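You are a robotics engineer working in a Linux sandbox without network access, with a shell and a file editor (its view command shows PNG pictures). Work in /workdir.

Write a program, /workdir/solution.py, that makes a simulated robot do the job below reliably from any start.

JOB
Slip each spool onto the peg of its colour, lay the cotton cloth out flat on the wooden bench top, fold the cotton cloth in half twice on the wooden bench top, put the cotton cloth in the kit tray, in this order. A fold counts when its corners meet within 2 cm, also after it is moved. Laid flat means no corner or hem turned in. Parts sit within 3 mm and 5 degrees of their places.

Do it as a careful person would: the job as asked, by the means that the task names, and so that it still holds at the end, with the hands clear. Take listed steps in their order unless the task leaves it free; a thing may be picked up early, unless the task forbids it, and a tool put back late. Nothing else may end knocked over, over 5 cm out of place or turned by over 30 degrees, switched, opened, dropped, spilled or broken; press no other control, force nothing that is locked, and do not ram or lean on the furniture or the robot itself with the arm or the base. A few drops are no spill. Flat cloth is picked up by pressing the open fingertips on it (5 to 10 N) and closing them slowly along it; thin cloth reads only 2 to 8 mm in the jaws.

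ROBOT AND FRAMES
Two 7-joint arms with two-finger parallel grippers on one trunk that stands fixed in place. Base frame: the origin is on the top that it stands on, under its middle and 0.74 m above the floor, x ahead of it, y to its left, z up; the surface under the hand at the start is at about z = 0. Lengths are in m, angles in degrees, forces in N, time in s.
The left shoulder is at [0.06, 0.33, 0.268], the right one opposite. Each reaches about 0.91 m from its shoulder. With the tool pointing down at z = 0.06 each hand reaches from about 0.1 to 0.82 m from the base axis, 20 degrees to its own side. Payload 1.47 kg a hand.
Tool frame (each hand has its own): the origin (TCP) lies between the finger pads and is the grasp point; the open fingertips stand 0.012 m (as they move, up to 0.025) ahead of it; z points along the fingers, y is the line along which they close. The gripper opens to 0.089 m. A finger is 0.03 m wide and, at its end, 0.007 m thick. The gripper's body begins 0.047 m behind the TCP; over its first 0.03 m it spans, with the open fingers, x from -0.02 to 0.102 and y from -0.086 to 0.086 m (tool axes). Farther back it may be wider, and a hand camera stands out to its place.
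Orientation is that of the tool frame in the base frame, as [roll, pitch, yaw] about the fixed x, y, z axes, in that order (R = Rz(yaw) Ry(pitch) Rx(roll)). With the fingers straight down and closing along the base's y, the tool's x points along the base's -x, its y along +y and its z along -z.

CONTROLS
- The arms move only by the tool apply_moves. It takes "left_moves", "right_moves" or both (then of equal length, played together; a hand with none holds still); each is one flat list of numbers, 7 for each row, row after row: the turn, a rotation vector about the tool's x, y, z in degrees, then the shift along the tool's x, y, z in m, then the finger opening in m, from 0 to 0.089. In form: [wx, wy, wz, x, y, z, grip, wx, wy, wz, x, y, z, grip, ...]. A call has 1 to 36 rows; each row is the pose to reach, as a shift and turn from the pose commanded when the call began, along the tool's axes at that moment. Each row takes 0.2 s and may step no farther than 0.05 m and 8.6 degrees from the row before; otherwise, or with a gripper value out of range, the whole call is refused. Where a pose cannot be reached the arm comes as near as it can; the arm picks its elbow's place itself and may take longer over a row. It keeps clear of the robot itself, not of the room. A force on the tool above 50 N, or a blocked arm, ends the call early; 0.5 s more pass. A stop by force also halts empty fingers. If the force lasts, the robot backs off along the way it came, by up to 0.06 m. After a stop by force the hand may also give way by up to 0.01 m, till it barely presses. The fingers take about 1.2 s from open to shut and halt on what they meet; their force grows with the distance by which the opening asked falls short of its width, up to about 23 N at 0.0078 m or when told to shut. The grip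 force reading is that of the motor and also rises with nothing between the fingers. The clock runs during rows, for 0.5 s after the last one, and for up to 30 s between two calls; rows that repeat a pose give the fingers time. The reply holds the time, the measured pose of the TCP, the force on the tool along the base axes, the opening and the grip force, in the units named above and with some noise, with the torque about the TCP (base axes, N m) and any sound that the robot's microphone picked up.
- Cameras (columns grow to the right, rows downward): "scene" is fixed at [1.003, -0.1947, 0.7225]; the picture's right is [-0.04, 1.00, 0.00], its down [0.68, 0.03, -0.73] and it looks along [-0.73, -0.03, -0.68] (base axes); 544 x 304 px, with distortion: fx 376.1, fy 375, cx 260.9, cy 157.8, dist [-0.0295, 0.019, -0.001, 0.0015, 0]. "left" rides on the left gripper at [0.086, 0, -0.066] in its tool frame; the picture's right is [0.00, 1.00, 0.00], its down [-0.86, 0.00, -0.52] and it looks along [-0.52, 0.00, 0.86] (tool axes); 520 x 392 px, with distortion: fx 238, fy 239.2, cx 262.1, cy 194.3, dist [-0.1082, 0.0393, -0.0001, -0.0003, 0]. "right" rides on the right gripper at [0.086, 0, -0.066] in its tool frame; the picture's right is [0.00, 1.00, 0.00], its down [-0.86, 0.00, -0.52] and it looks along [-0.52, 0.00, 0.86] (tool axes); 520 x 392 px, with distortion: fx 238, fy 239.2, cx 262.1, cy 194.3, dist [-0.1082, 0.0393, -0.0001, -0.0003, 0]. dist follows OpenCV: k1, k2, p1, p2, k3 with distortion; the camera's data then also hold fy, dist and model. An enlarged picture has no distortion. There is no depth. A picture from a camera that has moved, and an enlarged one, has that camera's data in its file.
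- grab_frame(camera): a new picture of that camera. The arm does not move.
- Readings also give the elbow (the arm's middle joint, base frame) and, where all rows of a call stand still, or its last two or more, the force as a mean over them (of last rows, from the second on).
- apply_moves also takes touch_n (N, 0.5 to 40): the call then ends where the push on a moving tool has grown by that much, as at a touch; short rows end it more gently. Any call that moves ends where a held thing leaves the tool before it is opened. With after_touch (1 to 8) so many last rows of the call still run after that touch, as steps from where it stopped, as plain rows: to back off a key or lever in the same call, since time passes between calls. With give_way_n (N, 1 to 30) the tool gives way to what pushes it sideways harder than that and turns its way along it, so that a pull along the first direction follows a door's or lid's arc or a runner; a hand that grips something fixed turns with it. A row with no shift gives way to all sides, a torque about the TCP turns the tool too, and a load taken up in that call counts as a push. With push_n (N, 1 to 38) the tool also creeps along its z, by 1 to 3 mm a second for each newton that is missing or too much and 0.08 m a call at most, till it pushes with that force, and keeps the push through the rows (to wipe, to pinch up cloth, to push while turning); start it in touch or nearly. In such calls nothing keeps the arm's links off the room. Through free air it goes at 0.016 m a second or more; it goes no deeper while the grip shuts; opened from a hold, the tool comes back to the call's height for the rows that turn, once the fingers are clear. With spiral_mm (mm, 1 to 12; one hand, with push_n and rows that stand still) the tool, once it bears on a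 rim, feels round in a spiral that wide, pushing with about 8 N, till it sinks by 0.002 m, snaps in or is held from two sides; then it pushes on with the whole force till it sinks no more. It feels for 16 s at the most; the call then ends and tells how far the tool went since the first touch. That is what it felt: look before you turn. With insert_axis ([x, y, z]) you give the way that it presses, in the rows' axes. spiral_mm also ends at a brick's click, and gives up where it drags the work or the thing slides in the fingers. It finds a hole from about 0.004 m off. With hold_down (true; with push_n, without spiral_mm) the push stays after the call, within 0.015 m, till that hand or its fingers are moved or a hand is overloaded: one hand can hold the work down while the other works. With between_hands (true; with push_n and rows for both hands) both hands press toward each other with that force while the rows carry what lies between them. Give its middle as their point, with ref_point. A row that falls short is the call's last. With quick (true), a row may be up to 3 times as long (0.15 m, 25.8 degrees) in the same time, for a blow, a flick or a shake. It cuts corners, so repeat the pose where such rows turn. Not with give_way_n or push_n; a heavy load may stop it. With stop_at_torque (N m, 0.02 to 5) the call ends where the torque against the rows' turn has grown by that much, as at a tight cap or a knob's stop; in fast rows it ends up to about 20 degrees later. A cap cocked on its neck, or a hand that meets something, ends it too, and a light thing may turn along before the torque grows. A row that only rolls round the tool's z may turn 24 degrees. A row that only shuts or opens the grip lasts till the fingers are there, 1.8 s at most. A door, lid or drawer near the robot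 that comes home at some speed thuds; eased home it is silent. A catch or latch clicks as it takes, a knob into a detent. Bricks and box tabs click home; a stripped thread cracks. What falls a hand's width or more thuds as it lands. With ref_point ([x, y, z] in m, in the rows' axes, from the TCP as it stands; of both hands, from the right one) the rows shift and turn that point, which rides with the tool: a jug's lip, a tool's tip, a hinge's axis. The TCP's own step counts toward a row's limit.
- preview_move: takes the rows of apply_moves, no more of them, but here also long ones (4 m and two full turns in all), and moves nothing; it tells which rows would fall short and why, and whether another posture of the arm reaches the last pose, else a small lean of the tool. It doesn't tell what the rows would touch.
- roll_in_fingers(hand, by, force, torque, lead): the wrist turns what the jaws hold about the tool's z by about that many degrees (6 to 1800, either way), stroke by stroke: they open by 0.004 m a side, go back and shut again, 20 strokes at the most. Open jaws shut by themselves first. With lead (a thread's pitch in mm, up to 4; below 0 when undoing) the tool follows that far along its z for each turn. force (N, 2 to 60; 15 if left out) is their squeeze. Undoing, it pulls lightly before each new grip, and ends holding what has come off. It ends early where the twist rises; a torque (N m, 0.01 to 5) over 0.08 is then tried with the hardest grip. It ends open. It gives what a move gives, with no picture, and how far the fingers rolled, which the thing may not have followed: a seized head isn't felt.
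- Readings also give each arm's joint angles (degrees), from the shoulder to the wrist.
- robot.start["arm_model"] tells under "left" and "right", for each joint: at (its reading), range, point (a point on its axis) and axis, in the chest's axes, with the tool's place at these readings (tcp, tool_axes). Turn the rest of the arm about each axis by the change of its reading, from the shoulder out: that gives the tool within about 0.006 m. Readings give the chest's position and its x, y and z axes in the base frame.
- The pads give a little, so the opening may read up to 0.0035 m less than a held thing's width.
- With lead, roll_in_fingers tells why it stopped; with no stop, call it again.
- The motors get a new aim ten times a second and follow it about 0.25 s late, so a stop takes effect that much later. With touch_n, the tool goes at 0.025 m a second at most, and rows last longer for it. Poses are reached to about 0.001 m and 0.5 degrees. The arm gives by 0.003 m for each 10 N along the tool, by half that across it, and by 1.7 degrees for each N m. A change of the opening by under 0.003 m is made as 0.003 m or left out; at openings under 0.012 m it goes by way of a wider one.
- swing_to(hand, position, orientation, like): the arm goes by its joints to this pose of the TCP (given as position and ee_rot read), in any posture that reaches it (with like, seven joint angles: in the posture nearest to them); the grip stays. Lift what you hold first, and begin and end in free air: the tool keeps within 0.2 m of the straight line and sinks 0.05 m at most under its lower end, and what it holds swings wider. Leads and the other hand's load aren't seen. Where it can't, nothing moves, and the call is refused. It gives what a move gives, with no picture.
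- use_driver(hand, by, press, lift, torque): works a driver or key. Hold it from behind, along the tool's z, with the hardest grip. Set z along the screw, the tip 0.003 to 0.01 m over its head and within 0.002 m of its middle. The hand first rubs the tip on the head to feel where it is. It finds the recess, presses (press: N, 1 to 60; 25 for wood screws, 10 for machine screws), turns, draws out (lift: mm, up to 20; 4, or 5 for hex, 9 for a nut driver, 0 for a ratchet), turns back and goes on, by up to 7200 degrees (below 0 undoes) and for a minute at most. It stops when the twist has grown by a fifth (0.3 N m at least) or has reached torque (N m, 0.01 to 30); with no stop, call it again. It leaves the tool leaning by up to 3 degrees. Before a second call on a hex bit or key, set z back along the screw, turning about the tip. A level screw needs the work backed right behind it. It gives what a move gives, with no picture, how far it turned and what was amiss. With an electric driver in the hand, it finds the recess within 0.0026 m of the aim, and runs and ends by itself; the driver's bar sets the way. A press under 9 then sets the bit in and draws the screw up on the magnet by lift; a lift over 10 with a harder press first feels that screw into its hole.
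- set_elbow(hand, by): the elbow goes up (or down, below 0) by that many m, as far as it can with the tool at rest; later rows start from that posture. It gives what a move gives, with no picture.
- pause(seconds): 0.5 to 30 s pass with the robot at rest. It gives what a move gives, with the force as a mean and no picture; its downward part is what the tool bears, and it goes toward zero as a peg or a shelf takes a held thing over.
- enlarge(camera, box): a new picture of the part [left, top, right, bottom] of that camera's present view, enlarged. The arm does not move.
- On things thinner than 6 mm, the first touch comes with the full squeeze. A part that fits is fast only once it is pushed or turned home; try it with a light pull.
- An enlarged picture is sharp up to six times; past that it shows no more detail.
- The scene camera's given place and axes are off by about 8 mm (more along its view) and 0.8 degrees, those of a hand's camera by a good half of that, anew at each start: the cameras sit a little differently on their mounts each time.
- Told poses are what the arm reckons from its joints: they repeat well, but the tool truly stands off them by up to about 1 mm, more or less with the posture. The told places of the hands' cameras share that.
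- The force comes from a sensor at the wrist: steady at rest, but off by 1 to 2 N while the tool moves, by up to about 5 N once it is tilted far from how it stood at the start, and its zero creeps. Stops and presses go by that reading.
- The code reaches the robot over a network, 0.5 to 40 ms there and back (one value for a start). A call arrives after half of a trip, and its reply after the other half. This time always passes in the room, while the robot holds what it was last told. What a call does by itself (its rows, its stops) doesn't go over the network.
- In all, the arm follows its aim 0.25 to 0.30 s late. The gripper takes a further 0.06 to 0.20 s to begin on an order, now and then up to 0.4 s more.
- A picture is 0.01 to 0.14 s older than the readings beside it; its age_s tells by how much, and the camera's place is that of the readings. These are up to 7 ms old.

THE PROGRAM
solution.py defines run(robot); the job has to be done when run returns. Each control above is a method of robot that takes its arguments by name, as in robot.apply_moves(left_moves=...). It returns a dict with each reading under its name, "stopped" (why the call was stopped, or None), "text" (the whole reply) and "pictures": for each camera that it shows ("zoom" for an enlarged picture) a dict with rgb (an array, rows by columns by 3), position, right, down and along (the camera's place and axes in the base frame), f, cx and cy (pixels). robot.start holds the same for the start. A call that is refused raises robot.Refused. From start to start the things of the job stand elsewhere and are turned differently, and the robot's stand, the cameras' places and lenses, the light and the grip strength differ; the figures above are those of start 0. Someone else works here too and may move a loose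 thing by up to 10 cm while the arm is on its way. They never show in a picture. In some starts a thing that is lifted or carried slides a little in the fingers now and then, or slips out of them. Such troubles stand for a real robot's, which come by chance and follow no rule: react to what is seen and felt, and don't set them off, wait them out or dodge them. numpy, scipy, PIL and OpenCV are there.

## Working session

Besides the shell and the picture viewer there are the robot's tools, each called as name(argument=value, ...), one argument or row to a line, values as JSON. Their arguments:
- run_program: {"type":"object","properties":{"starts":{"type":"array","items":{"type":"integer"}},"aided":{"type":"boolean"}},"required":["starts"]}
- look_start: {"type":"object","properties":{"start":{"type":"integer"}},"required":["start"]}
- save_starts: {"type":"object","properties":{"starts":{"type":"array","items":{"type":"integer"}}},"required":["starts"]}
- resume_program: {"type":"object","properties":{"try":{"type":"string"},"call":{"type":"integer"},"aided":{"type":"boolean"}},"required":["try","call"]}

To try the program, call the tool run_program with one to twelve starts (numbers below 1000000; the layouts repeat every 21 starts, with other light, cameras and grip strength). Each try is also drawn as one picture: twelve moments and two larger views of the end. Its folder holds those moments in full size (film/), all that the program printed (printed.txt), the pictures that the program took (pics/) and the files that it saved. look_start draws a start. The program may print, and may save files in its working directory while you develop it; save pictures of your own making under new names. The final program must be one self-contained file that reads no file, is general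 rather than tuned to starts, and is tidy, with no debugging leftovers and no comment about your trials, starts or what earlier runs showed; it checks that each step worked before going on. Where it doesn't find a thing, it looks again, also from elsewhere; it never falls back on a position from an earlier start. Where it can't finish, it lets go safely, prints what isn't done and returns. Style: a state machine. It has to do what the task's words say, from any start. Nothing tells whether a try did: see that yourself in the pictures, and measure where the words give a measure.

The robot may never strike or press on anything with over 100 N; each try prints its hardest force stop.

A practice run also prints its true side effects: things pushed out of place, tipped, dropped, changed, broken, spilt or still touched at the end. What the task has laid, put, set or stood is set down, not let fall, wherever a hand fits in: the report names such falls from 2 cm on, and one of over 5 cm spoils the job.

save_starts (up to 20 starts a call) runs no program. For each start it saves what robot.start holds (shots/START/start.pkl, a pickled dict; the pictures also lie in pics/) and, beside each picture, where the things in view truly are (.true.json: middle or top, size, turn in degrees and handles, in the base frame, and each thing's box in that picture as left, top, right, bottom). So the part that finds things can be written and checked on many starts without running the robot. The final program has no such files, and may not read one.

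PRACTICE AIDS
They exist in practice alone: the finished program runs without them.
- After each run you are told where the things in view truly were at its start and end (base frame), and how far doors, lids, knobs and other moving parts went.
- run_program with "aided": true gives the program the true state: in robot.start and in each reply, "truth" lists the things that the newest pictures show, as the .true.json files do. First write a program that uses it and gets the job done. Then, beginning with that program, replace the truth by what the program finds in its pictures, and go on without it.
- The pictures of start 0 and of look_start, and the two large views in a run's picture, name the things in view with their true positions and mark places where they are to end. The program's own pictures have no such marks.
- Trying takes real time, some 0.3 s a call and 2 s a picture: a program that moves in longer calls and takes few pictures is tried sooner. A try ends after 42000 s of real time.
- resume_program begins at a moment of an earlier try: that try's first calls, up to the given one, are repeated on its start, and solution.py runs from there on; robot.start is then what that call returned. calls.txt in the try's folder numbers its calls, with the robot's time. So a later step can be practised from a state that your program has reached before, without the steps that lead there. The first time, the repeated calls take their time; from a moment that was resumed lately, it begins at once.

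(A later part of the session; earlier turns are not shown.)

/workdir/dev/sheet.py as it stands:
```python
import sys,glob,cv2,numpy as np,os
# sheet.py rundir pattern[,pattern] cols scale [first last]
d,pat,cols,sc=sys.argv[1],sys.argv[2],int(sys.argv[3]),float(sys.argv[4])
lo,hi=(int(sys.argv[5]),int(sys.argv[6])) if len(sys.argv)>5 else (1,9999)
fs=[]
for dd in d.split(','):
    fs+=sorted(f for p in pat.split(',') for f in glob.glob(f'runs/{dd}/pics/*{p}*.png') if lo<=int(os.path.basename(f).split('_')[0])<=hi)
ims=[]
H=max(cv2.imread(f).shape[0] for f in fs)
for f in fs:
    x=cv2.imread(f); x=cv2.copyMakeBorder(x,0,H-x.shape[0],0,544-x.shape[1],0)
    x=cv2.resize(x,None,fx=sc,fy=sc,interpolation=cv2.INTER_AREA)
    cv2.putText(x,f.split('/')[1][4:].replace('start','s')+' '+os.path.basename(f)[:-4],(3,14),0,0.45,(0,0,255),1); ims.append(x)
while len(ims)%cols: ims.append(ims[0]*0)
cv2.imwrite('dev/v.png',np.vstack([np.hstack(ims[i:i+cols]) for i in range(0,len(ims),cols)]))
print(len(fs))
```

View /workdir/dev/v.png

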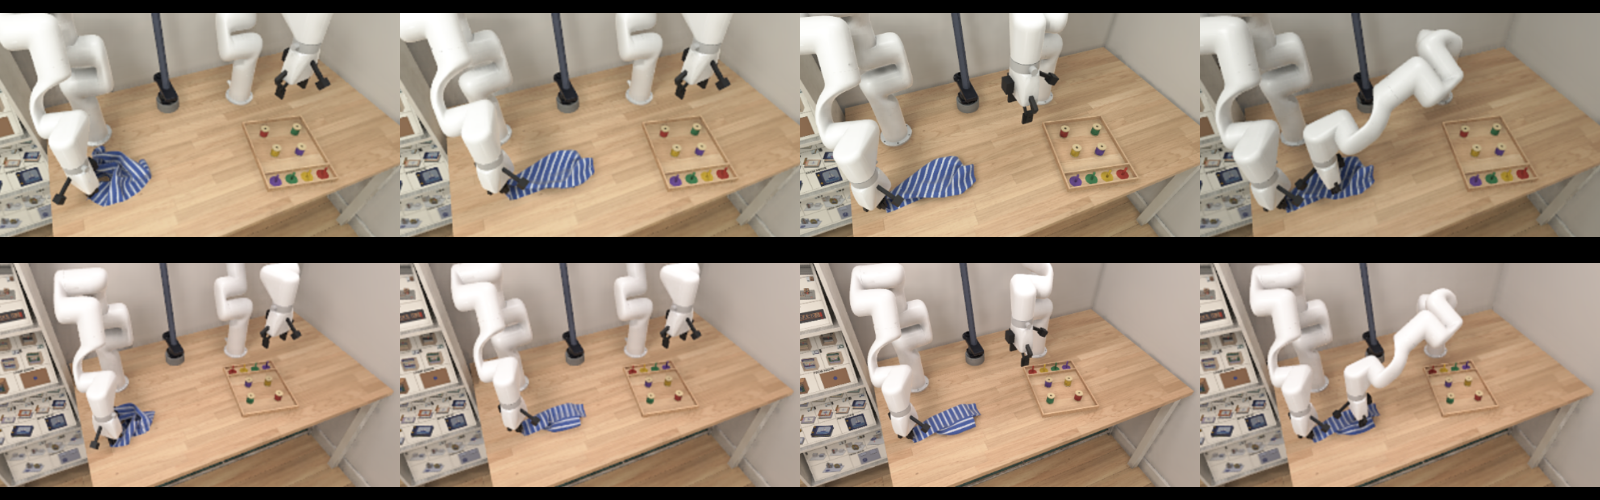

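```bash
cd /workdir
cat > dev/lib0.py <<'E'
import numpy as np, time, pickle, cv2, json
from scipy.spatial.transform import Rotation as Rot

SHOULDER = {'left': np.array([0.06, 0.33]), 'right': np.array([0.06, -0.33])}
DOWN = np.diag([-1.0, 1.0, -1.0])
OPEN = 0.089
SIDE = {'left': -1, 'right': 1}
LOG = open('log.txt', 'w')
def log(*a): print(*a, file=LOG, flush=True)

def tool_rot(yaw, lx=0.0, ly=0.0):
    return (Rot.from_rotvec([ly, -lx, 0.0], degrees=True) * Rot.from_euler('z', yaw, degrees=True)).as_matrix() @ DOWN

def wrap(a):
    return (a + 180.0) % 360.0 - 180.0

class Rig:
    def __init__(self, robot):
        self.robot = robot
        self.r = robot.start
        self.grip = {h: (OPEN if self.r[h + '_width'] > 0.085 else (0.0 if self.r[h + '_gripper_force'] > 5 or self.r[h + '_width'] < 0.01 else self.r[h + '_width'])) for h in SHOULDER}
        self.truth = robot.start.get('truth')
        self.n = 0
        self.shots = []
    def pos(self, h): return np.array(self.r[h + '_position'], float)
    def rot(self, h): return Rot.from_euler('xyz', self.r[h + '_ee_rot'], degrees=True).as_matrix()
    def force(self, h): return np.array(self.r[h + '_force'], float)
    def width(self, h): return self.r[h + '_width']
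    def azimuth(self, h, p):
        d = np.asarray(p)[:2] - SHOULDER[h]
        return np.degrees(np.arctan2(d[1], d[0]))
    def state(self, h):
        R, p = self.rot(h), self.pos(h)
        s = np.linalg.norm(R[:2, 2])
        lean = R[:2, 2] / max(s, 1e-9) * np.degrees(np.arctan2(s, -R[2, 2]))
        Y = DOWN @ tool_rot(0, *lean).T @ R @ DOWN
        yaw = np.degrees(np.arctan2(Y[1, 0], Y[0, 0]))
        guess = self.azimuth(h, p) + 180 - self.r[h + '_joint angles'][6] * SIDE[h]
        return np.array([*p, guess + wrap(yaw - guess), *lean, self.grip[h]])
    def resolve(self, h, prev, w):
        s = prev.copy()
        if 'p' in w: s[:3] = w['p']
        if 'z' in w: s[2] = w['z']
        if 'd' in w: s[:3] += w['d']
        if 'yaw' in w:
            mid = self.azimuth(h, s) + 180
            s[3] = mid + wrap(w['yaw'] - mid)
        if 'lean' in w: s[4:6] = w['lean']
        if 'g' in w: s[6] = w['g']
        return s
    def move(self, left=None, right=None, step=0.048, **opts):
        plans = {h: ([w] if isinstance(w, dict) else list(w)) for h, w in (('left', left), ('right', right)) if w is not None}
        cur = {h: self.state(h) for h in plans}
        track = {h: [] for h in plans}
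        for i in range(max(len(v) for v in plans.values())):
            nxt, n = {}, 1
            for h, ws in plans.items():
                w = ws[i] if i < len(ws) else {}
                nxt[h] = self.resolve(h, cur[h], w)
                d = nxt[h] - cur[h]
                a, b = (Rot.from_matrix(tool_rot(*(cur[h] + d * t)[3:6])) for t in (0.45, 0.55))
                turn = np.degrees((a.inv() * b).magnitude()) * 10
                n = max(n, w.get('n', 1), int(np.ceil(np.linalg.norm(d[:3]) / w.get('step', step))), int(np.ceil(turn / (23.0 if opts.get('quick') else 7.7))))
            for h in plans:
                track[h] += [cur[h] + (nxt[h] - cur[h]) * (k + 1) / n for k in range(n)]
            cur = nxt
        total = len(next(iter(track.values())))
        for a in range(0, total, 36):
            args = {}
            for h in plans:
                R0, p0 = self.rot(h), self.pos(h)
                rows = []
                for s in track[h][a:a + 36]:
                    rows += [*Rot.from_matrix(R0.T @ tool_rot(*s[3:6])).as_rotvec(degrees=True), *(R0.T @ (s[:3] - p0)), float(np.clip(s[6], 0, OPEN))]
                args[h + '_moves'] = [round(float(x), 5) for x in rows]
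                self.grip[h] = rows[-1]
            self.call('apply_moves', **args, **opts)
            for h in plans:
                s = track[h][min(a + 35, total - 1)]
                err = np.linalg.norm(self.pos(h) - s[:3]); ang = np.degrees(Rot.from_matrix(self.rot(h).T @ tool_rot(*s[3:6])).magnitude())
                log(f"  [{self.n}] t={self.r['time_s']} {h[0]} p={self.pos(h).round(3).tolist()} o={[round(x) for x in self.state(h)[3:6]]} err={err*1000:.0f}mm {ang:.0f}deg F={self.r[h+'_force']} w={self.width(h)} gf={self.r[h+'_gripper_force']} j={[round(x) for x in self.r[h+'_joint angles']]} {(self.r['stopped'] or '')[11:90]}")
            if self.r['stopped']: break
        return self.r
    def call(self, name, **kw):
        r = getattr(self.robot, name)(**kw)
        self.n += 1
        if 'time_s' in r: self.r = r
        if r.get('truth'): self.truth = r['truth']
        return r
    def keep(self, tag, pic):
        pickle.dump(dict(pic=pic, truth=self.truth, r={k: v for k, v in self.r.items() if k not in ('pictures', 'truth', 'text')}), open(f'k{self.n:03d}_{tag}.pkl', 'wb'))
        return pic
    def frame(self, cam, tag='f'): return self.keep(tag + '_' + cam, self.call('grab_frame', camera=cam)['pictures'][cam])
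    def zoom(self, cam, box, tag='z'): return self.keep(tag + '_z' + cam, self.call('enlarge', camera=cam, box=[int(b) for b in box])['pictures']['zoom'])
    def cloth(self):
        for t in self.truth or []:
            if 'cloth' in t['name']: return t
    def show(self, tag=''):
        c = self.cloth()
        log(tag, 'call', self.n, c and (c['own_corners'], c['lies_open'], c['top_z']))
    def swing(self, h, p, yaw, lean=(0, 0)):
        az = self.azimuth(h, p)
        like = [az * SIDE[h], -10, 0, 120, 0, 70, wrap(az + 180 - yaw) * SIDE[h]]
        self.call('swing_to', hand=h, position=[float(x) for x in p], orientation=Rot.from_matrix(tool_rot(yaw, *lean)).as_euler('xyz', degrees=True).tolist(), like=[float(x) for x in like])
        log(f"  [{self.n}] swing t={self.r['time_s']} {h} p={self.pos(h).tolist()} j={self.r[h+'_joint angles']} {self.r['stopped']}")
E
cat > dev/x.py <<'E'
import os
START = int(os.getcwd().split('start')[-1].split('_')[0])
def unit(v): v=np.asarray(v,float); return v/np.linalg.norm(v)
def ang(v): return np.degrees(np.arctan2(v[1],v[0]))
def corners(g): return np.array(g.cloth()['own_corners'])
def pick_yaw(g,h,q,yaw):
    mid=g.azimuth(h,q)+180
    return yaw if abs(wrap(yaw-mid))<=90 else yaw+180
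def pinch(g, spots, op=0.04, force=6, nclose=2, pre=0.11):
    g.move(**{h:[dict(p=[*q,pre],yaw=pick_yaw(g,h,q,y),g=op,lean=(0,0)),dict(z=0.04),dict(z=0.029)] for h,(q,y) in spots.items()})
    for h in spots:
        g.move(**{h:[dict(n=3),dict(g=0.0,n=nclose),dict(n=2)]},push_n=force)
def overview(g,c,h='right',tag='view',**other):
    g.move(**{h:dict(p=[c[0]-0.05,c[1],0.42],yaw=180,lean=(16,0),g=OPEN)},**other)
    g.frame(h,tag); g.zoom(h,[110,10,410,236],tag); g.show(tag)
E
cat > dev/e3.py <<'E'
def lay(g, yc, s, x0, yaws, op=0.04):
    sg={'left':1,'right':-1}
    lean=(30 if x0<0.63 else 42,0)
    g.move(**{h:[dict(z=0.10),dict(p=[0.42,yc+sg[h]*0.115,0.30]),dict(p=[x0,yc+sg[h]*(s/2-0.015),0.40],yaw=yaws[h],lean=lean)] for h in sg})
    g.show('hung')
    g.move(left=dict(d=[0,0.05,0]),touch_n=1.5)
    g.frame('scene','hang'); g.show('taut')
    w=g.pos('left')[1]-g.pos('right')[1]; log('span',w,g.r['left_force'],g.r['right_force'])
    w-=0.008
    g.move(**{h:[dict(p=[x0-0.03,yc+sg[h]*w/2,0.335]),dict(p=[0.27,yc+sg[h]*w/2,0.06],lean=(0,0),step=0.04),dict(p=[0.245,yc+sg[h]*w/2,0.031])] for h in sg})
    g.frame('left','down'); g.show('down')
    g.move(**{h:[dict(g=op),dict(n=2),dict(z=0.14)] for h in sg})
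def run(robot):
    g = Rig(robot); t0=time.time()
    tray=[t for t in g.truth if t['name']=='kit tray' and 'centre' in t][0]['centre']
    g.swing('left',[tray[0]-0.05,tray[1],0.30],180,(16,0))
    g.swing('right',[0.38,-0.25,0.35],190)
    g.frame('left','tray'); g.zoom('left',[110,10,410,236],'tray')
    overview(g,[0.42,-0.33],tag='heap')
    c = corners(g); m = np.array(g.cloth()['centre'])
    sp={}
    for h,k in (('right',2),('left',3)):
        u=unit((m-c[k])[:2]); sp[h]=(c[k][:2]+u*0.025,ang(u))
    pinch(g,{'right':sp['right']})
    g.move(right=dict(d=[0.02,0,0.03]))
    g.move(left=dict(p=[0.35,-0.05,0.25],lean=(0,0)))
    pinch(g,{'left':sp['left']})
    yc=-0.09
    lay(g,yc,0.285,[0.60,0.67][START%2],{'left':135,'right':225})
    overview(g,[0.42,yc],tag='lay1',left=dict(p=[0.38,0.3,0.3]))
    if g.cloth()['lies_open']>0.7:
        c=corners(g); far=np.argsort(-c[:,0])[:2]; far=far[np.argsort(-c[far,1])]
        e=unit((c[far[0]]-c[far[1]])[:2]); n=np.array([-e[1],e[0]]); n*=-np.sign(n[0])
        inset=[0.005,0.015,0.028][START%3]
        g.move(right=dict(p=[0.42,-0.28,0.3],lean=(0,0)))
        pinch(g,{'left':(c[far[0]][:2]-e*0.02+n*inset,ang(n)),'right':(c[far[1]][:2]+e*0.02+n*inset,ang(n))})
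        g.frame('left','pinch')
        lay(g,yc,0.285,[0.60,0.67][START%2],{'left':180,'right':180})
        overview(g,[0.42,yc],tag='lay2',left=dict(p=[0.38,0.3,0.3]))
    log('real',time.time()-t0)
E
cat dev/lib0.py dev/x.py dev/e3.py > solution.py; python3 -c "
import os; os.makedirs('/tmp/start0',exist_ok=True); os.chdir('/tmp/start0'); exec(open('/workdir/solution.py').read()); print(tool_rot(180,16,0).round(2), tool_rot(0,0,20).round(2))
class R: start=pickle.load(open('/workdir/shots/0/start.pkl','rb'))
g=Rig(R); g.r['left_ee_rot']=Rot.from_matrix(tool_rot(130,16,-7)).as_euler('xyz',degrees=True); print(g.state('left'))"
```

```text
[[ 0.96 -0.    0.28]
 [-0.   -1.    0.  ]
 [ 0.28 -0.   -0.96]] [[-1.    0.    0.  ]
 [ 0.    0.94  0.34]
 [ 0.    0.34 -0.94]]
[ 3.897e-01 -4.080e-02  3.110e-01  1.300e+02  1.600e+01 -7.000e+00
  8.900e-02]
```

run_program(
  starts=[1,2,3,4,5,8,9,11,12,14,18,20],
  aided=true,
)

```text
start 1: the program ran to its end; ended at 44 s after 22 calls; force stops 0; side effects: none; picture: runs/008_start1/film.png
truly, at the start (base frame, m): twine spool middle [0.298, 0.312, 0.027], turned 86.0 degrees; twine spool middle [0.398, 0.315, 0.027], turned 86.0 degrees; twine spool middle [0.316, 0.441, 0.027], turned 86.0 degrees; twine spool middle [0.414, 0.41, 0.027], turned 86.0 degrees; cotton cloth middle [0.325, -0.259, 0.025], its own corners [[0.236, -0.337, 0.003], [0.325, -0.317, 0.025], [0.4, -0.356, 0.001], [0.31, -0.148, 0.001]], 26% lying open; wooden bench top top [0.218, 0.23, 0.0], turned 90.0 degrees; kit tray top [0.36, 0.368, 0.006], turned -94.0 degrees; kit tray middle [0.391, 0.366, 0.025], turned -94.0 degrees
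truly, at the end (base frame, m): twine spool middle [0.298, 0.312, 0.027], turned 86.0 degrees; twine spool middle [0.398, 0.315, 0.027], turned 86.0 degrees; twine spool middle [0.316, 0.441, 0.027], turned 86.0 degrees; twine spool middle [0.414, 0.41, 0.027], turned 86.0 degrees; cotton cloth middle [0.395, 0.029, 0.013], its own corners [[0.452, 0.028, 0.001], [0.578, 0.026, 0.007], [0.507, 0.142, 0.006], [0.358, 0.015, 0.001]], 32% lying open; wooden bench top top [0.218, 0.23, 0.0], turned 90.0 degrees; kit tray middle [0.391, 0.366, 0.025], turned -94.0 degrees

start 2: the program ran to its end; ended at 49 s after 22 calls; force stops 0; side effects: none; picture: runs/008_start2/film.png
truly, at the start (base frame, m): twine spool middle [0.406, 0.414, 0.027], turned -5.0 degrees; twine spool middle [0.407, 0.313, 0.027], turned -5.0 degrees; twine spool middle [0.535, 0.392, 0.027], turned -5.0 degrees; twine spool middle [0.501, 0.295, 0.027], turned -5.0 degrees; cotton cloth middle [0.31, -0.317, 0.024], its own corners [[0.234, -0.409, 0.004], [0.303, -0.358, 0.022], [0.433, -0.393, 0.01], [0.286, -0.225, 0.001]], 25% lying open; wooden bench top top [0.218, 0.18, 0.0], turned 90.0 degrees; kit tray top [0.461, 0.35, 0.006], turned 175.0 degrees; kit tray middle [0.458, 0.319, 0.025], turned 175.0 degrees
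truly, at the end (base frame, m): twine spool middle [0.406, 0.414, 0.027], turned -5.0 degrees; twine spool middle [0.407, 0.313, 0.027], turned -5.0 degrees; twine spool middle [0.535, 0.392, 0.027], turned -5.0 degrees; twine spool middle [0.501, 0.295, 0.027], turned -5.0 degrees; cotton cloth middle [0.315, -0.058, 0.005], its own corners [[0.426, 0.004, 0.005], [0.467, -0.118, 0.001], [0.251, -0.258, 0.008], [0.359, 0.042, 0.008]], 48% lying open; wooden bench top top [0.218, 0.18, 0.0], turned 90.0 degrees; kit tray top [0.461, 0.35, 0.006], turned 175.0 degrees; kit tray middle [0.458, 0.319, 0.025], turned 175.0 degrees

start 3: the program ran to its end; ended at 43 s after 22 calls; force stops 0; side effects: none; picture: runs/008_start3/film.png
truly, at the start (base frame, m): twine spool middle [0.243, 0.301, 0.027], turned 67.0 degrees; twine spool middle [0.339, 0.271, 0.027], turned 67.0 degrees; twine spool middle [0.303, 0.417, 0.027], turned 67.0 degrees; twine spool middle [0.385, 0.354, 0.027], turned 67.0 degrees; cotton cloth middle [0.315, -0.363, 0.024], its own corners [[0.258, -0.474, 0.001], [0.327, -0.406, 0.024], [0.368, -0.386, 0.001], [0.221, -0.314, 0.001]], 21% lying open; wooden bench top top [0.218, 0.18, 0.0], turned 90.0 degrees; kit tray top [0.32, 0.333, 0.006], turned -113.0 degrees; kit tray middle [0.349, 0.321, 0.025], turned -113.0 degrees
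truly, at the end (base frame, m): twine spool middle [0.243, 0.301, 0.027], turned 67.0 degrees; twine spool middle [0.339, 0.271, 0.027], turned 67.0 degrees; twine spool middle [0.303, 0.417, 0.027], turned 67.0 degrees; twine spool middle [0.385, 0.354, 0.027], turned 67.0 degrees; cotton cloth middle [0.343, -0.27, 0.014], its own corners [[0.438, -0.345, 0.053], [0.396, -0.207, 0.016], [0.41, -0.266, 0.001], [0.461, -0.288, 0.001]], 23% lying open; wooden bench top top [0.218, 0.18, 0.0], turned 90.0 degrees; kit tray top [0.32, 0.333, 0.006], turned -113.0 degrees; kit tray middle [0.349, 0.321, 0.025], turned -113.0 degrees

start 4: the program ran to its end; ended at 45 s after 22 calls; force stops 0; side effects: none; picture: runs/008_start4/film.png
truly, at the start (base frame, m): twine spool middle [0.316, 0.304, 0.027], turned 78.0 degrees; twine spool middle [0.416, 0.292, 0.027], turned 78.0 degrees; twine spool middle [0.354, 0.428, 0.027], turned 78.0 degrees; twine spool middle [0.446, 0.383, 0.027], turned 78.0 degrees; cotton cloth middle [0.267, -0.302, 0.022], its own corners [[0.166, -0.359, 0.002], [0.271, -0.348, 0.001], [0.346, -0.41, 0.001], [0.275, -0.192, 0.001]], 29% lying open; kit tray top [0.386, 0.35, 0.006], turned -102.0 degrees; kit tray middle [0.417, 0.343, 0.025], turned -102.0 degrees
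truly, at the end (base frame, m): twine spool middle [0.316, 0.304, 0.027], turned 78.0 degrees; twine spool middle [0.416, 0.292, 0.027], turned 78.0 degrees; twine spool middle [0.354, 0.428, 0.027], turned 78.0 degrees; twine spool middle [0.446, 0.383, 0.027], turned 78.0 degrees; cotton cloth middle [0.299, -0.057, 0.008], its own corners [[0.401, 0.038, 0.027], [0.478, -0.143, 0.001], [0.248, -0.215, 0.034], [0.287, 0.075, 0.003]], 48% lying open; wooden bench top top [0.217, 0.18, 0.0], turned 90.0 degrees; kit tray top [0.386, 0.35, 0.006], turned -102.0 degrees; kit tray middle [0.417, 0.343, 0.025], turned -102.0 degrees

start 5: the program ran to its end; ended at 36 s after 22 calls; force stops 1, the hardest at 58 N; side effects: kit cloth on the floor; picture: runs/008_start5/film.png
truly, at the start (base frame, m): twine spool middle [0.446, 0.281, 0.027], turned -173.0 degrees; twine spool middle [0.423, 0.378, 0.027], turned -173.0 degrees; twine spool middle [0.316, 0.273, 0.027], turned -173.0 degrees; twine spool middle [0.328, 0.376, 0.027], turned -173.0 degrees; cotton cloth middle [0.253, -0.3, 0.022], its own corners [[0.219, -0.426, 0.018], [0.294, -0.336, 0.008], [0.326, -0.326, 0.008], [0.195, -0.239, 0.001]], 23% lying open; wooden bench top top [0.218, 0.23, 0.0], turned 90.0 degrees; kit tray top [0.379, 0.331, 0.006], turned 7.0 degrees; kit tray middle [0.375, 0.362, 0.025], turned 7.0 degrees
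truly, at the end (base frame, m): twine spool middle [0.446, 0.281, 0.027], turned -173.0 degrees; twine spool middle [0.423, 0.378, 0.027], turned -173.0 degrees; twine spool middle [0.316, 0.273, 0.027], turned -173.0 degrees; twine spool middle [0.328, 0.376, 0.027], turned -173.0 degrees; cotton cloth middle [0.638, -0.156, -0.729], its own corners [[0.573, -0.305, -0.739], [0.502, -0.202, -0.713], [0.576, -0.069, -0.739], [0.85, -0.14, -0.73]], 39% lying open; wooden bench top top [0.218, 0.23, 0.0], turned 90.0 degrees; kit tray top [0.379, 0.331, 0.006], turned 7.0 degrees; kit tray middle [0.375, 0.362, 0.025], turned 7.0 degrees

start 8: the program ran to its end; ended at 41 s after 22 calls; force stops 0; side effects: none; picture: runs/008_start8/film.png
truly, at the start (base frame, m): twine spool middle [0.391, 0.236, 0.027], turned 159.0 degrees; twine spool middle [0.418, 0.333, 0.027], turned 159.0 degrees; twine spool middle [0.274, 0.293, 0.027], turned 159.0 degrees; twine spool middle [0.333, 0.377, 0.027], turned 159.0 degrees; cotton cloth middle [0.264, -0.358, 0.026], its own corners [[0.221, -0.457, 0.001], [0.3, -0.385, 0.001], [0.396, -0.385, 0.001], [0.187, -0.276, 0.001]], 27% lying open; wooden bench top top [0.217, 0.18, 0.0], turned 90.0 degrees; kit tray top [0.356, 0.313, 0.006], turned -22.0 degrees; kit tray middle [0.368, 0.342, 0.025], turned -22.0 degrees
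truly, at the end (base frame, m): twine spool middle [0.391, 0.236, 0.027], turned 159.0 degrees; twine spool middle [0.418, 0.333, 0.027], turned 159.0 degrees; twine spool middle [0.274, 0.293, 0.027], turned 159.0 degrees; twine spool middle [0.333, 0.377, 0.027], turned 159.0 degrees; cotton cloth middle [0.34, -0.062, 0.005], its own corners [[0.48, -0.025, 0.002], [0.495, -0.18, 0.001], [0.271, -0.231, 0.013], [0.224, 0.079, 0.048]], 60% lying open; wooden bench top top [0.217, 0.18, 0.0], turned 90.0 degrees; kit tray top [0.356, 0.313, 0.006], turned -22.0 degrees; kit tray middle [0.368, 0.342, 0.025], turned -22.0 degrees

start 9: the program ran to its end; ended at 45 s after 22 calls; force stops 0; side effects: none; picture: runs/008_start9/film.png
truly, at the start (base frame, m): twine spool middle [0.312, 0.392, 0.027], turned 31.0 degrees; twine spool middle [0.373, 0.311, 0.027], turned 31.0 degrees; twine spool middle [0.428, 0.451, 0.027], turned 31.0 degrees; twine spool middle [0.459, 0.352, 0.027], turned 31.0 degrees; cotton cloth middle [0.263, -0.359, 0.02], its own corners [[0.218, -0.48, 0.011], [0.309, -0.404, 0.001], [0.345, -0.399, 0.018], [0.201, -0.288, 0.001]], 28% lying open; wooden bench top top [0.218, 0.18, 0.0], turned 90.0 degrees; kit tray top [0.394, 0.373, 0.006], turned -149.0 degrees; kit tray middle [0.41, 0.346, 0.025], turned -149.0 degrees
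truly, at the end (base frame, m): twine spool middle [0.312, 0.392, 0.027], turned 31.0 degrees; twine spool middle [0.373, 0.311, 0.027], turned 31.0 degrees; twine spool middle [0.428, 0.451, 0.027], turned 31.0 degrees; twine spool middle [0.459, 0.352, 0.027], turned 31.0 degrees; cotton cloth middle [0.256, -0.355, 0.019], its own corners [[0.211, -0.482, 0.017], [0.308, -0.409, 0.001], [0.368, -0.386, 0.014], [0.196, -0.285, 0.001]], 32% lying open; wooden bench top top [0.218, 0.18, 0.0], turned 90.0 degrees; kit tray top [0.394, 0.373, 0.006], turned -149.0 degrees; kit tray middle [0.41, 0.346, 0.025], turned -149.0 degrees

start 11: the program ran to its end; ended at 53 s after 22 calls; force stops 1, the hardest at 51 N; side effects: none; picture: runs/008_start11/film.png
truly, at the start (base frame, m): twine spool middle [0.465, 0.252, 0.027], turned 161.0 degrees; twine spool middle [0.489, 0.35, 0.027], turned 161.0 degrees; twine spool middle [0.346, 0.304, 0.027], turned 161.0 degrees; twine spool middle [0.402, 0.391, 0.027], turned 161.0 degrees; cotton cloth middle [0.314, -0.249, 0.024], its own corners [[0.254, -0.363, 0.001], [0.33, -0.295, 0.026], [0.389, -0.289, 0.011], [0.25, -0.18, 0.001]], 22% lying open; wooden bench top top [0.218, 0.23, 0.0], turned 90.0 degrees; kit tray top [0.428, 0.327, 0.006], turned -19.0 degrees; kit tray middle [0.438, 0.357, 0.025], turned -19.0 degrees
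truly, at the end (base frame, m): twine spool middle [0.465, 0.252, 0.027], turned 161.0 degrees; twine spool middle [0.489, 0.35, 0.027], turned 161.0 degrees; twine spool middle [0.346, 0.304, 0.027], turned 161.0 degrees; twine spool middle [0.402, 0.391, 0.027], turned 161.0 degrees; cotton cloth middle [0.3, -0.251, 0.018], its own corners [[0.246, -0.367, 0.003], [0.326, -0.301, 0.025], [0.388, -0.289, 0.006], [0.234, -0.18, 0.001]], 24% lying open; wooden bench top top [0.218, 0.23, 0.0], turned 90.0 degrees; kit tray top [0.428, 0.327, 0.006], turned -19.0 degrees; kit tray middle [0.438, 0.357, 0.025], turned -19.0 degrees

start 12: the program ran to its end; ended at 47 s after 22 calls; force stops 0; side effects: none; picture: runs/008_start12/film.png
truly, at the start (base frame, m): twine spool middle [0.453, 0.334, 0.027], turned -102.0 degrees; twine spool middle [0.353, 0.344, 0.027], turned -102.0 degrees; twine spool middle [0.417, 0.208, 0.027], turned -102.0 degrees; twine spool middle [0.324, 0.253, 0.027], turned -102.0 degrees; cotton cloth middle [0.312, -0.343, 0.026], its own corners [[0.224, -0.427, 0.013], [0.313, -0.405, 0.001], [0.407, -0.431, 0.004], [0.303, -0.241, 0.001]], 24% lying open; kit tray top [0.384, 0.287, 0.006], turned 78.0 degrees; kit tray middle [0.353, 0.293, 0.025], turned 78.0 degrees
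truly, at the end (base frame, m): twine spool middle [0.453, 0.334, 0.027], turned -102.0 degrees; twine spool middle [0.353, 0.344, 0.027], turned -102.0 degrees; twine spool middle [0.417, 0.208, 0.027], turned -102.0 degrees; twine spool middle [0.324, 0.253, 0.027], turned -102.0 degrees; cotton cloth middle [0.303, -0.061, 0.005], its own corners [[0.411, 0.007, 0.002], [0.455, -0.123, 0.001], [0.264, -0.245, 0.032], [0.33, -0.017, 0.002]], 48% lying open; wooden bench top top [0.218, 0.18, 0.0], turned 90.0 degrees; kit tray top [0.384, 0.287, 0.006], turned 78.0 degrees; kit tray middle [0.353, 0.293, 0.025], turned 78.0 degrees

start 14: the program ran to its end; ended at 39 s after 22 calls; force stops 0; side effects: none; picture: runs/008_start14/film.png
truly, at the start (base frame, m): twine spool middle [0.331, 0.387, 0.027], turned 12.0 degrees; twine spool middle [0.361, 0.292, 0.027], turned 12.0 degrees; twine spool middle [0.46, 0.405, 0.027], turned 12.0 degrees; twine spool middle [0.456, 0.302, 0.027], turned 12.0 degrees; cotton cloth middle [0.286, -0.321, 0.022], its own corners [[0.246, -0.44, 0.001], [0.325, -0.354, 0.001], [0.424, -0.346, 0.023], [0.196, -0.218, 0.001]], 28% lying open; wooden bench top top [0.218, 0.13, 0.0], turned 90.0 degrees; kit tray top [0.401, 0.343, 0.006], turned -168.0 degrees; kit tray middle [0.408, 0.312, 0.025], turned -168.0 degrees
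truly, at the end (base frame, m): twine spool middle [0.331, 0.387, 0.027], turned 12.0 degrees; twine spool middle [0.361, 0.292, 0.027], turned 12.0 degrees; twine spool middle [0.46, 0.405, 0.027], turned 12.0 degrees; twine spool middle [0.456, 0.302, 0.027], turned 12.0 degrees; cotton cloth middle [0.398, -0.182, 0.013], its own corners [[0.454, -0.297, 0.016], [0.486, -0.098, 0.011], [0.229, -0.224, 0.011], [0.467, -0.078, 0.001]], 33% lying open; wooden bench top top [0.218, 0.13, 0.0], turned 90.0 degrees; kit tray top [0.401, 0.343, 0.006], turned -168.0 degrees; kit tray middle [0.408, 0.312, 0.025], turned -168.0 degrees

start 18: the program ran to its end; ended at 48 s after 22 calls; force stops 0; side effects: none; picture: runs/008_start18/film.png
truly, at the start (base frame, m): twine spool middle [0.365, 0.255, 0.027], turned 91.0 degrees; twine spool middle [0.465, 0.266, 0.027], turned 91.0 degrees; twine spool middle [0.373, 0.385, 0.027], turned 91.0 degrees; twine spool middle [0.473, 0.361, 0.027], turned 91.0 degrees; cotton cloth middle [0.3, -0.35, 0.021], its own corners [[0.192, -0.432, 0.012], [0.308, -0.413, 0.025], [0.425, -0.452, 0.001], [0.263, -0.254, 0.001]], 30% lying open; wooden bench top top [0.218, 0.18, 0.0], turned 90.0 degrees; kit tray top [0.423, 0.315, 0.006], turned -89.0 degrees; kit tray middle [0.454, 0.316, 0.025], turned -89.0 degrees
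truly, at the end (base frame, m): twine spool middle [0.365, 0.255, 0.027], turned 91.0 degrees; twine spool middle [0.465, 0.266, 0.027], turned 91.0 degrees; twine spool middle [0.373, 0.385, 0.027], turned 91.0 degrees; twine spool middle [0.473, 0.361, 0.027], turned 91.0 degrees; cotton cloth middle [0.395, -0.181, 0.012], its own corners [[0.332, -0.311, 0.006], [0.498, -0.181, 0.03], [0.262, -0.2, 0.001], [0.503, -0.143, 0.001]], 32% lying open; wooden bench top top [0.218, 0.18, 0.0], turned 90.0 degrees; kit tray top [0.423, 0.315, 0.006], turned -89.0 degrees; kit tray middle [0.454, 0.316, 0.025], turned -89.0 degrees

start 20: the program ran to its end; ended at 77 s after 36 calls; force stops 0; side effects: pressed on wally- with the arm or base; picture: runs/008_start20/film.png
truly, at the start (base frame, m): twine spool middle [0.507, 0.232, 0.027], turned 170.0 degrees; twine spool middle [0.514, 0.332, 0.027], turned 170.0 degrees; twine spool middle [0.38, 0.264, 0.027], turned 170.0 degrees; twine spool middle [0.422, 0.358, 0.027], turned 170.0 degrees; cotton cloth middle [0.284, -0.3, 0.026], its own corners [[0.187, -0.368, 0.001], [0.284, -0.344, 0.02], [0.389, -0.386, 0.002], [0.233, -0.181, 0.001]], 28% lying open; wooden bench top top [0.218, 0.18, 0.0], turned 90.0 degrees; kit tray top [0.458, 0.3, 0.006], turned -10.0 degrees; kit tray middle [0.463, 0.331, 0.025], turned -10.0 degrees
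truly, at the end (base frame, m): twine spool middle [0.507, 0.232, 0.027], turned 170.0 degrees; twine spool middle [0.514, 0.332, 0.027], turned 170.0 degrees; twine spool middle [0.38, 0.264, 0.027], turned 170.0 degrees; twine spool middle [0.422, 0.358, 0.027], turned 170.0 degrees; cotton cloth middle [0.414, 0.088, 0.013], its own corners [[0.227, 0.129, 0.001], [0.558, 0.148, 0.001], [0.455, -0.022, 0.019], [0.511, 0.159, 0.001]], 30% lying open; wooden bench top top [0.218, 0.18, 0.0], turned 90.0 degrees; kit tray top [0.458, 0.3, 0.006], turned -10.0 degrees; kit tray middle [0.463, 0.331, 0.025], turned -10.0 degrees
```

```bash
cd /workdir; for d in runs/008_*; do echo $d; grep "^lay\|real\|span" $d/log.txt | cut -c1-170; grep "hand)" $d/log.txt | sed 's/p=.*\]//' | uniq; done; python3 dev/sheet.py $(cd runs; ls -d 008_* | tr '\n' ',' | sed 's/,$//') scene,zoom 8 0.38 8 999
```

```text
runs/008_start1
span 0.2792 [1.0, 0.2, -0.1] [0.0, -0.4, 0.3]
lay1 call 22 ([[0.452, 0.028, 0.001], [0.578, 0.026, 0.007], [0.507, 0.142, 0.006], [0.358, 0.015, 0.001]], 0.32, 0.047)
real 378.28087282180786
  [1] swing t=3.7 left  stopped (left hand): the arm was blocked; the commanded pose is now the measured one
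  [10] t=14.7 r  row 1 (right hand): the held thing left the tool; the commanded pose is now the
  [15] t=36.3 l  row 2 (left hand): the force on the tool changed by as much as was asked; the c
  [19] t=42.3 l  row 5 (right hand): the arm was blocked (forearm on something outside); the com
  [19] t=42.3 r  row 5 (right hand): the arm was blocked (forearm on something outside); the com
  [20] t=43.9 l  row 2 (right hand): the arm was blocked (forearm on something outside); the com
  [20] t=43.9 r  row 2 (right hand): the arm was blocked (forearm on something outside); the com
runs/008_start11
span 0.2989 [0.4, -0.1, -0.6] [0.4, 0.0, 0.4]
lay1 call 22 ([[0.246, -0.367, 0.003], [0.326, -0.301, 0.025], [0.388, -0.289, 0.006], [0.234, -0.18, 0.001]], 0.24, 0.056)
real 356.08057975769043
  [12] t=23.0 l  row 10 (right hand): the force on the tool passed its limit at 51 N (the readin
  [19] t=50.1 l  row 6 (right hand): the arm was blocked; the commanded pose is now the measured
  [19] t=50.1 r  row 6 (right hand): the arm was blocked; the commanded pose is now the measured
runs/008_start12
span 0.26 [-0.7, -2.7, -0.1] [-0.2, 2.2, -0.1]
lay1 call 22 ([[0.411, 0.007, 0.002], [0.455, -0.123, 0.001], [0.264, -0.245, 0.032], [0.33, -0.017, 0.002]], 0.48, 0.037)
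real 444.50609612464905
  [1] swing t=2.9 left  stopped (left hand): the arm was blocked (upper arm on something outside); the commanded pose is now the measured one
  [15] t=37.4 l  row 1 (left hand): the force on the tool changed by as much as was asked; the c
runs/008_start14
span 0.15830000000000002 [0.0, 0.1, 0.0] [0.4, 0.1, -0.2]
lay1 call 22 ([[0.454, -0.297, 0.016], [0.486, -0.098, 0.011], [0.229, -0.224, 0.011], [0.467, -0.078, 0.001]], 0.33, 0.052)
real 349.1995949745178
  [14] t=26.0 l  row 3 (left hand): the held thing left the tool; the commanded pose is now the 
  [14] t=26.0 r  row 3 (left hand): the held thing left the tool; the commanded pose is now the 
runs/008_start18
span 0.21989999999999998 [0.3, 0.1, 0.0] [-0.1, -0.3, 0.1]
lay1 call 22 ([[0.332, -0.311, 0.006], [0.498, -0.181, 0.03], [0.262, -0.2, 0.001], [0.503, -0.143, 0.001]], 0.32, 0.05)
real 420.30373525619507
  [14] t=34.8 l  row 4 (left hand): the held thing left the tool; the commanded pose is now the 
  [14] t=34.8 r  row 4 (left hand): the held thing left the tool; the commanded pose is now the 
runs/008_start2
span 0.2723 [-1.3, -2.7, -0.8] [0.3, 2.2, -0.2]
lay1 call 22 ([[0.426, 0.004, 0.005], [0.467, -0.118, 0.001], [0.251, -0.258, 0.008], [0.359, 0.042, 0.008]], 0.48, 0.037)
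real 470.41835594177246
  [15] t=40.4 l  row 2 (left hand): the force on the tool changed by as much as was asked; the c
runs/008_start20
span 0.3039 [0.3, -0.3, -0.3] [0.1, 0.5, -0.2]
lay1 call 22 ([[0.505, 0.079, 0.001], [0.498, -0.275, 0.001], [0.271, -0.243, 0.024], [0.257, 0.069, 0.001]], 0.79, 0.024)
span 0.3583 [0.4, 0.3, -0.5] [-0.3, 0.0, -0.5]
lay2 call 36 ([[0.227, 0.129, 0.001], [0.558, 0.148, 0.001], [0.455, -0.022, 0.019], [0.511, 0.159, 0.001]], 0.3, 0.052)
real 606.4265465736389
  [19] t=43.3 l  row 6 (right hand): the arm was blocked (upper arm on something outside); the c
  [19] t=43.3 r  row 6 (right hand): the arm was blocked (upper arm on something outside); the c
  [20] t=43.9 l  row 1 (right hand): the arm was blocked; the commanded pose is now the measured
  [20] t=43.9 r  row 1 (right hand): the arm was blocked; the commanded pose is now the measured
  [28] t=64.0 l  row 3 (right hand): the held thing left the tool; the commanded pose is now the
  [28] t=64.0 r  row 3 (right hand): the held thing left the tool; the commanded pose is now the
  [31] t=71.4 l  row 18 (right hand): the arm was blocked (forearm on something outside); the co
  [31] t=71.4 r  row 18 (right hand): the arm was blocked (forearm on something outside); the co
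  [33] t=74.2 l  row 4 (right hand): the arm was blocked (forearm on something outside); the com
  [33] t=74.2 r  row 4 (right hand): the arm was blocked (forearm on something outside); the com
runs/008_start3
span 0.3054 [-0.8, 1.0, 1.1] [0.0, 0.4, -0.2]
lay1 call 22 ([[0.438, -0.345, 0.053], [0.396, -0.207, 0.016], [0.41, -0.266, 0.001], [0.461, -0.288, 0.001]], 0.23, 0.053)
real 457.6255168914795
  [1] swing t=3.3 left  stopped (left hand): the arm was blocked (forearm on something outside); the commanded pose is now the measured one
  [19] t=39.9 l  row 6 (right hand): the arm was blocked (upper arm on something outside); the c
  [19] t=39.9 r  row 6 (right hand): the arm was blocked (upper arm on something outside); the c
runs/008_start4
span 0.2673 [0.2, -1.4, -1.2] [0.5, 1.8, -0.6]
lay1 call 22 ([[0.401, 0.038, 0.027], [0.478, -0.143, 0.001], [0.248, -0.215, 0.034], [0.287, 0.075, 0.003]], 0.48, 0.044)
real 438.13029527664185
  [15] t=33.5 l  row 1 (left hand): the force on the tool changed by as much as was asked; the c
runs/008_start5
span 0.14899999999999997 [-0.2, 0.1, -0.2] [0.4, 0.1, 0.3]
lay1 call 22 ([[0.573, -0.305, -0.739], [0.502, -0.202, -0.713], [0.576, -0.069, -0.739], [0.85, -0.14, -0.73]], 0.39, -0.693)
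real 311.4297695159912
  [1] swing t=4.2 left  stopped (left hand): the arm was blocked (forearm on something outside); the commanded pose is now the measured one
  [14] t=24.4 l  row 2 (right hand): the force on the tool passed its limit at 58 N (the reading
  [14] t=24.4 r  row 2 (right hand): the force on the tool passed its limit at 58 N (the reading
runs/008_start8
span 0.268 [-0.1, -1.1, 0.1] [0.0, 1.1, 0.4]
lay1 call 22 ([[0.48, -0.025, 0.002], [0.495, -0.18, 0.001], [0.271, -0.231, 0.013], [0.224, 0.079, 0.048]], 0.6, 0.049)
real 379.2784571647644
  [1] swing t=3.1 left  stopped (left hand): the arm was blocked; the commanded pose is now the measured one
  [15] t=30.8 l  row 1 (left hand): the force on the tool changed by as much as was asked; the c
  [19] t=38.4 l  row 6 (right hand): the arm was blocked; the commanded pose is now the measured
  [19] t=38.4 r  row 6 (right hand): the arm was blocked; the commanded pose is now the measured
runs/008_start9
span 0.3029 [0.8, -2.0, -0.3] [0.0, 0.1, -0.5]
lay1 call 22 ([[0.211, -0.482, 0.017], [0.308, -0.409, 0.001], [0.368, -0.386, 0.014], [0.196, -0.285, 0.001]], 0.32, 0.071)
real 271.54949617385864
  [10] t=19.1 r  row 1 (right hand): the held thing left the tool; the commanded pose is now the
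  [19] t=43.0 l  row 6 (right hand): the arm was blocked (upper arm on something outside); the c
  [19] t=43.0 r  row 6 (right hand): the arm was blocked (upper arm on something outside); the c
38
```

View /workdir/dev/v.png

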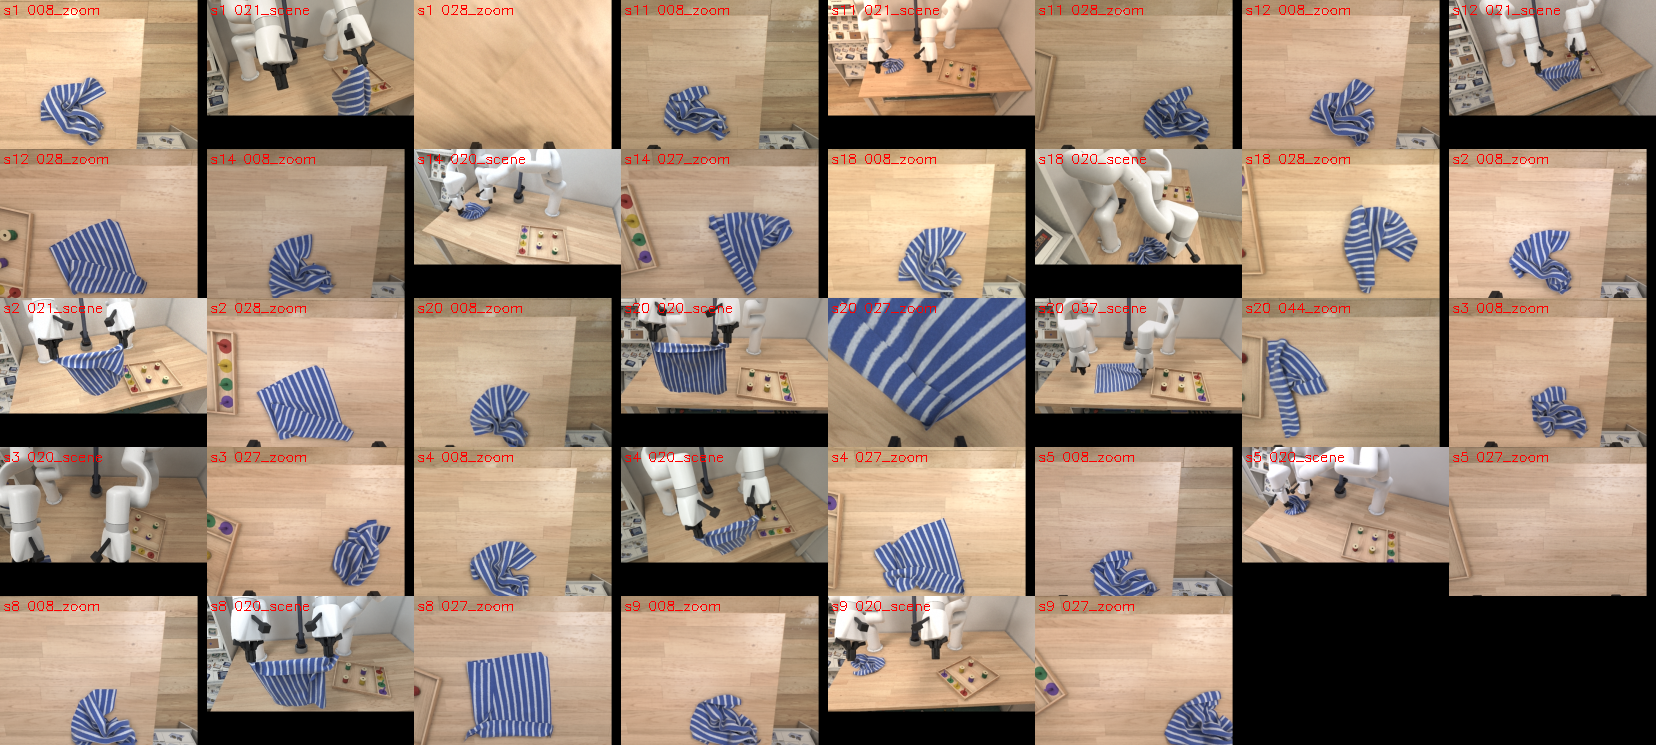

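```bash
cd /workdir
python3 -c "
import cv2,numpy as np
def L(s,n,box=None):
    x=cv2.imread(f'runs/008_start{s}/pics/{n}.png')
    if box: x=x[box[1]:box[3],box[0]:box[2]]
    return cv2.resize(x,(400,300),interpolation=cv2.INTER_CUBIC)
r1=[L(2,'021_scene',(80,70,330,257)),L(4,'020_scene',(130,110,380,297)),L(8,'020_scene',(90,70,340,257)),L(20,'020_scene',(60,70,310,257))]
r2=[L(2,'028_zoom',(100,130,440,385)),L(4,'027_zoom',(80,130,420,385)),L(8,'027_zoom',(80,130,420,385)),L(12,'028_zoom',(80,130,420,385))]
import glob
r3=[cv2.resize(cv2.imread(sorted(glob.glob(f'runs/008_start{s}/pics/*left.png'))[2]),(400,300)) for s in (2,4,8,20)]
cv2.imwrite('dev/v.png',np.vstack([np.hstack(r) for r in (r1,r2,r3)]))"; sed -n 5,22p runs/008_start2/log.txt | cut -c1-200
```

```text
  [8] t=11.4 r p=[0.412, -0.38, 0.029] o=[149, 0, 0] err=0mm 0deg F=[0.2, -0.1, 0.0] w=0.0401 gf=0.1 j=[-2, 4, -6, 153, 1, 24, 23] 
  [9] t=18.7 r p=[0.414, -0.38, 0.026] o=[148, 0, 0] err=4mm 0deg F=[-0.3, -0.8, 6.1] w=0.002 gf=8.4 j=[-2, 4, -6, 152, 1, 23, 23] 
  [10] t=19.5 r p=[0.432, -0.379, 0.053] o=[148, 0, 0] err=3mm 0deg F=[0.0, 0.2, -0.1] w=0.002 gf=7.0 j=[-1, 2, -6, 148, 0, 30, 24] 
  [11] t=22.5 l p=[0.35, -0.049, 0.25] o=[180, 0, 0] err=1mm 0deg F=[-0.3, -0.1, -0.1] w=0.0887 gf=0.1 j=[15, 1, 38, 113, -1, 67, 53] 
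  [12] t=26.5 l p=[0.291, -0.25, 0.029] o=[105, 0, 0] err=1mm 0deg F=[-0.2, 0.0, 0.1] w=0.0401 gf=0.4 j=[40, 52, 39, 86, -36, 56, 13] 
  [13] t=33.8 l p=[0.293, -0.251, 0.027] o=[105, 0, 0] err=3mm 1deg F=[0.3, -0.2, 5.8] w=0.002 gf=8.3 j=[40, 52, 39, 86, -37, 55, 13] 
  [14] t=38.6 l p=[0.599, 0.034, 0.397] o=[135, 30, 0] err=5mm 1deg F=[-1.5, -1.4, -0.4] w=0.002 gf=8.2 j=[-7, 11, 46, 89, -29, 61, 1] 
  [14] t=38.6 r p=[0.598, -0.217, 0.401] o=[226, 30, 0] err=2mm 1deg F=[0.3, 0.8, -0.4] w=0.002 gf=8.5 j=[13, -8, 1, 109, -9, 50, -28] 
hung call 14 ([[0.642, -0.01, 0.176], [0.601, -0.104, 0.104], [0.615, -0.202, 0.401], [0.633, 0.014, 0.252]], 0.14, 0.401)
  [15] t=40.4 l p=[0.6, 0.057, 0.397] o=[135, 30, 0] err=28mm 0deg F=[-1.3, -2.7, -0.8] w=0.0024 gf=8.5 j=[-10, 8, 45, 92, -25, 59, -3] row 2 (left hand): the force on the tool changed by as much as w
taut call 16 ([[0.63, 0.012, 0.177], [0.586, -0.083, 0.108], [0.612, -0.203, 0.401], [0.631, 0.032, 0.252]], 0.14, 0.401)
span 0.2723 [-1.3, -2.7, -0.8] [0.3, 2.2, -0.2]
  [17] t=43.8 l p=[0.245, 0.041, 0.031] o=[135, 0, 0] err=2mm 0deg F=[-0.3, -1.3, 0.4] w=0.002 gf=8.4 j=[6, 2, 51, 155, -4, 24, 15] 
  [17] t=43.8 r p=[0.245, -0.224, 0.032] o=[225, 0, 0] err=2mm 0deg F=[0.5, 1.1, 0.7] w=0.0017 gf=8.1 j=[27, -26, 6, 180, 5, 26, -18] 
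down call 18 ([[0.43, 0.006, 0.005], [0.472, -0.116, 0.001], [0.256, -0.213, 0.024], [0.362, 0.047, 0.014]], 0.46, 0.032)
  [19] t=46.2 l p=[0.246, 0.041, 0.14] o=[135, 0, 0] err=1mm 0deg F=[0.0, -0.3, -0.2] w=0.0401 gf=0.0 j=[11, -24, 46, 150, 22, 50, -6] 
  [19] t=46.2 r p=[0.244, -0.224, 0.139] o=[225, 0, 0] err=1mm 0deg F=[-0.1, -0.1, 0.1] w=0.0394 gf=0.0 j=[26, -52, 4, 172, 4, 60, -18] 
  [20] t=49.0 l p=[0.38, 0.3, 0.299] o=[135, 0, 0] err=1mm 0deg F=[-0.2, -0.2, -0.3] w=0.0401 gf=0.1 j=[-3, -31, 7, 134, 4, 77, -44] 
```

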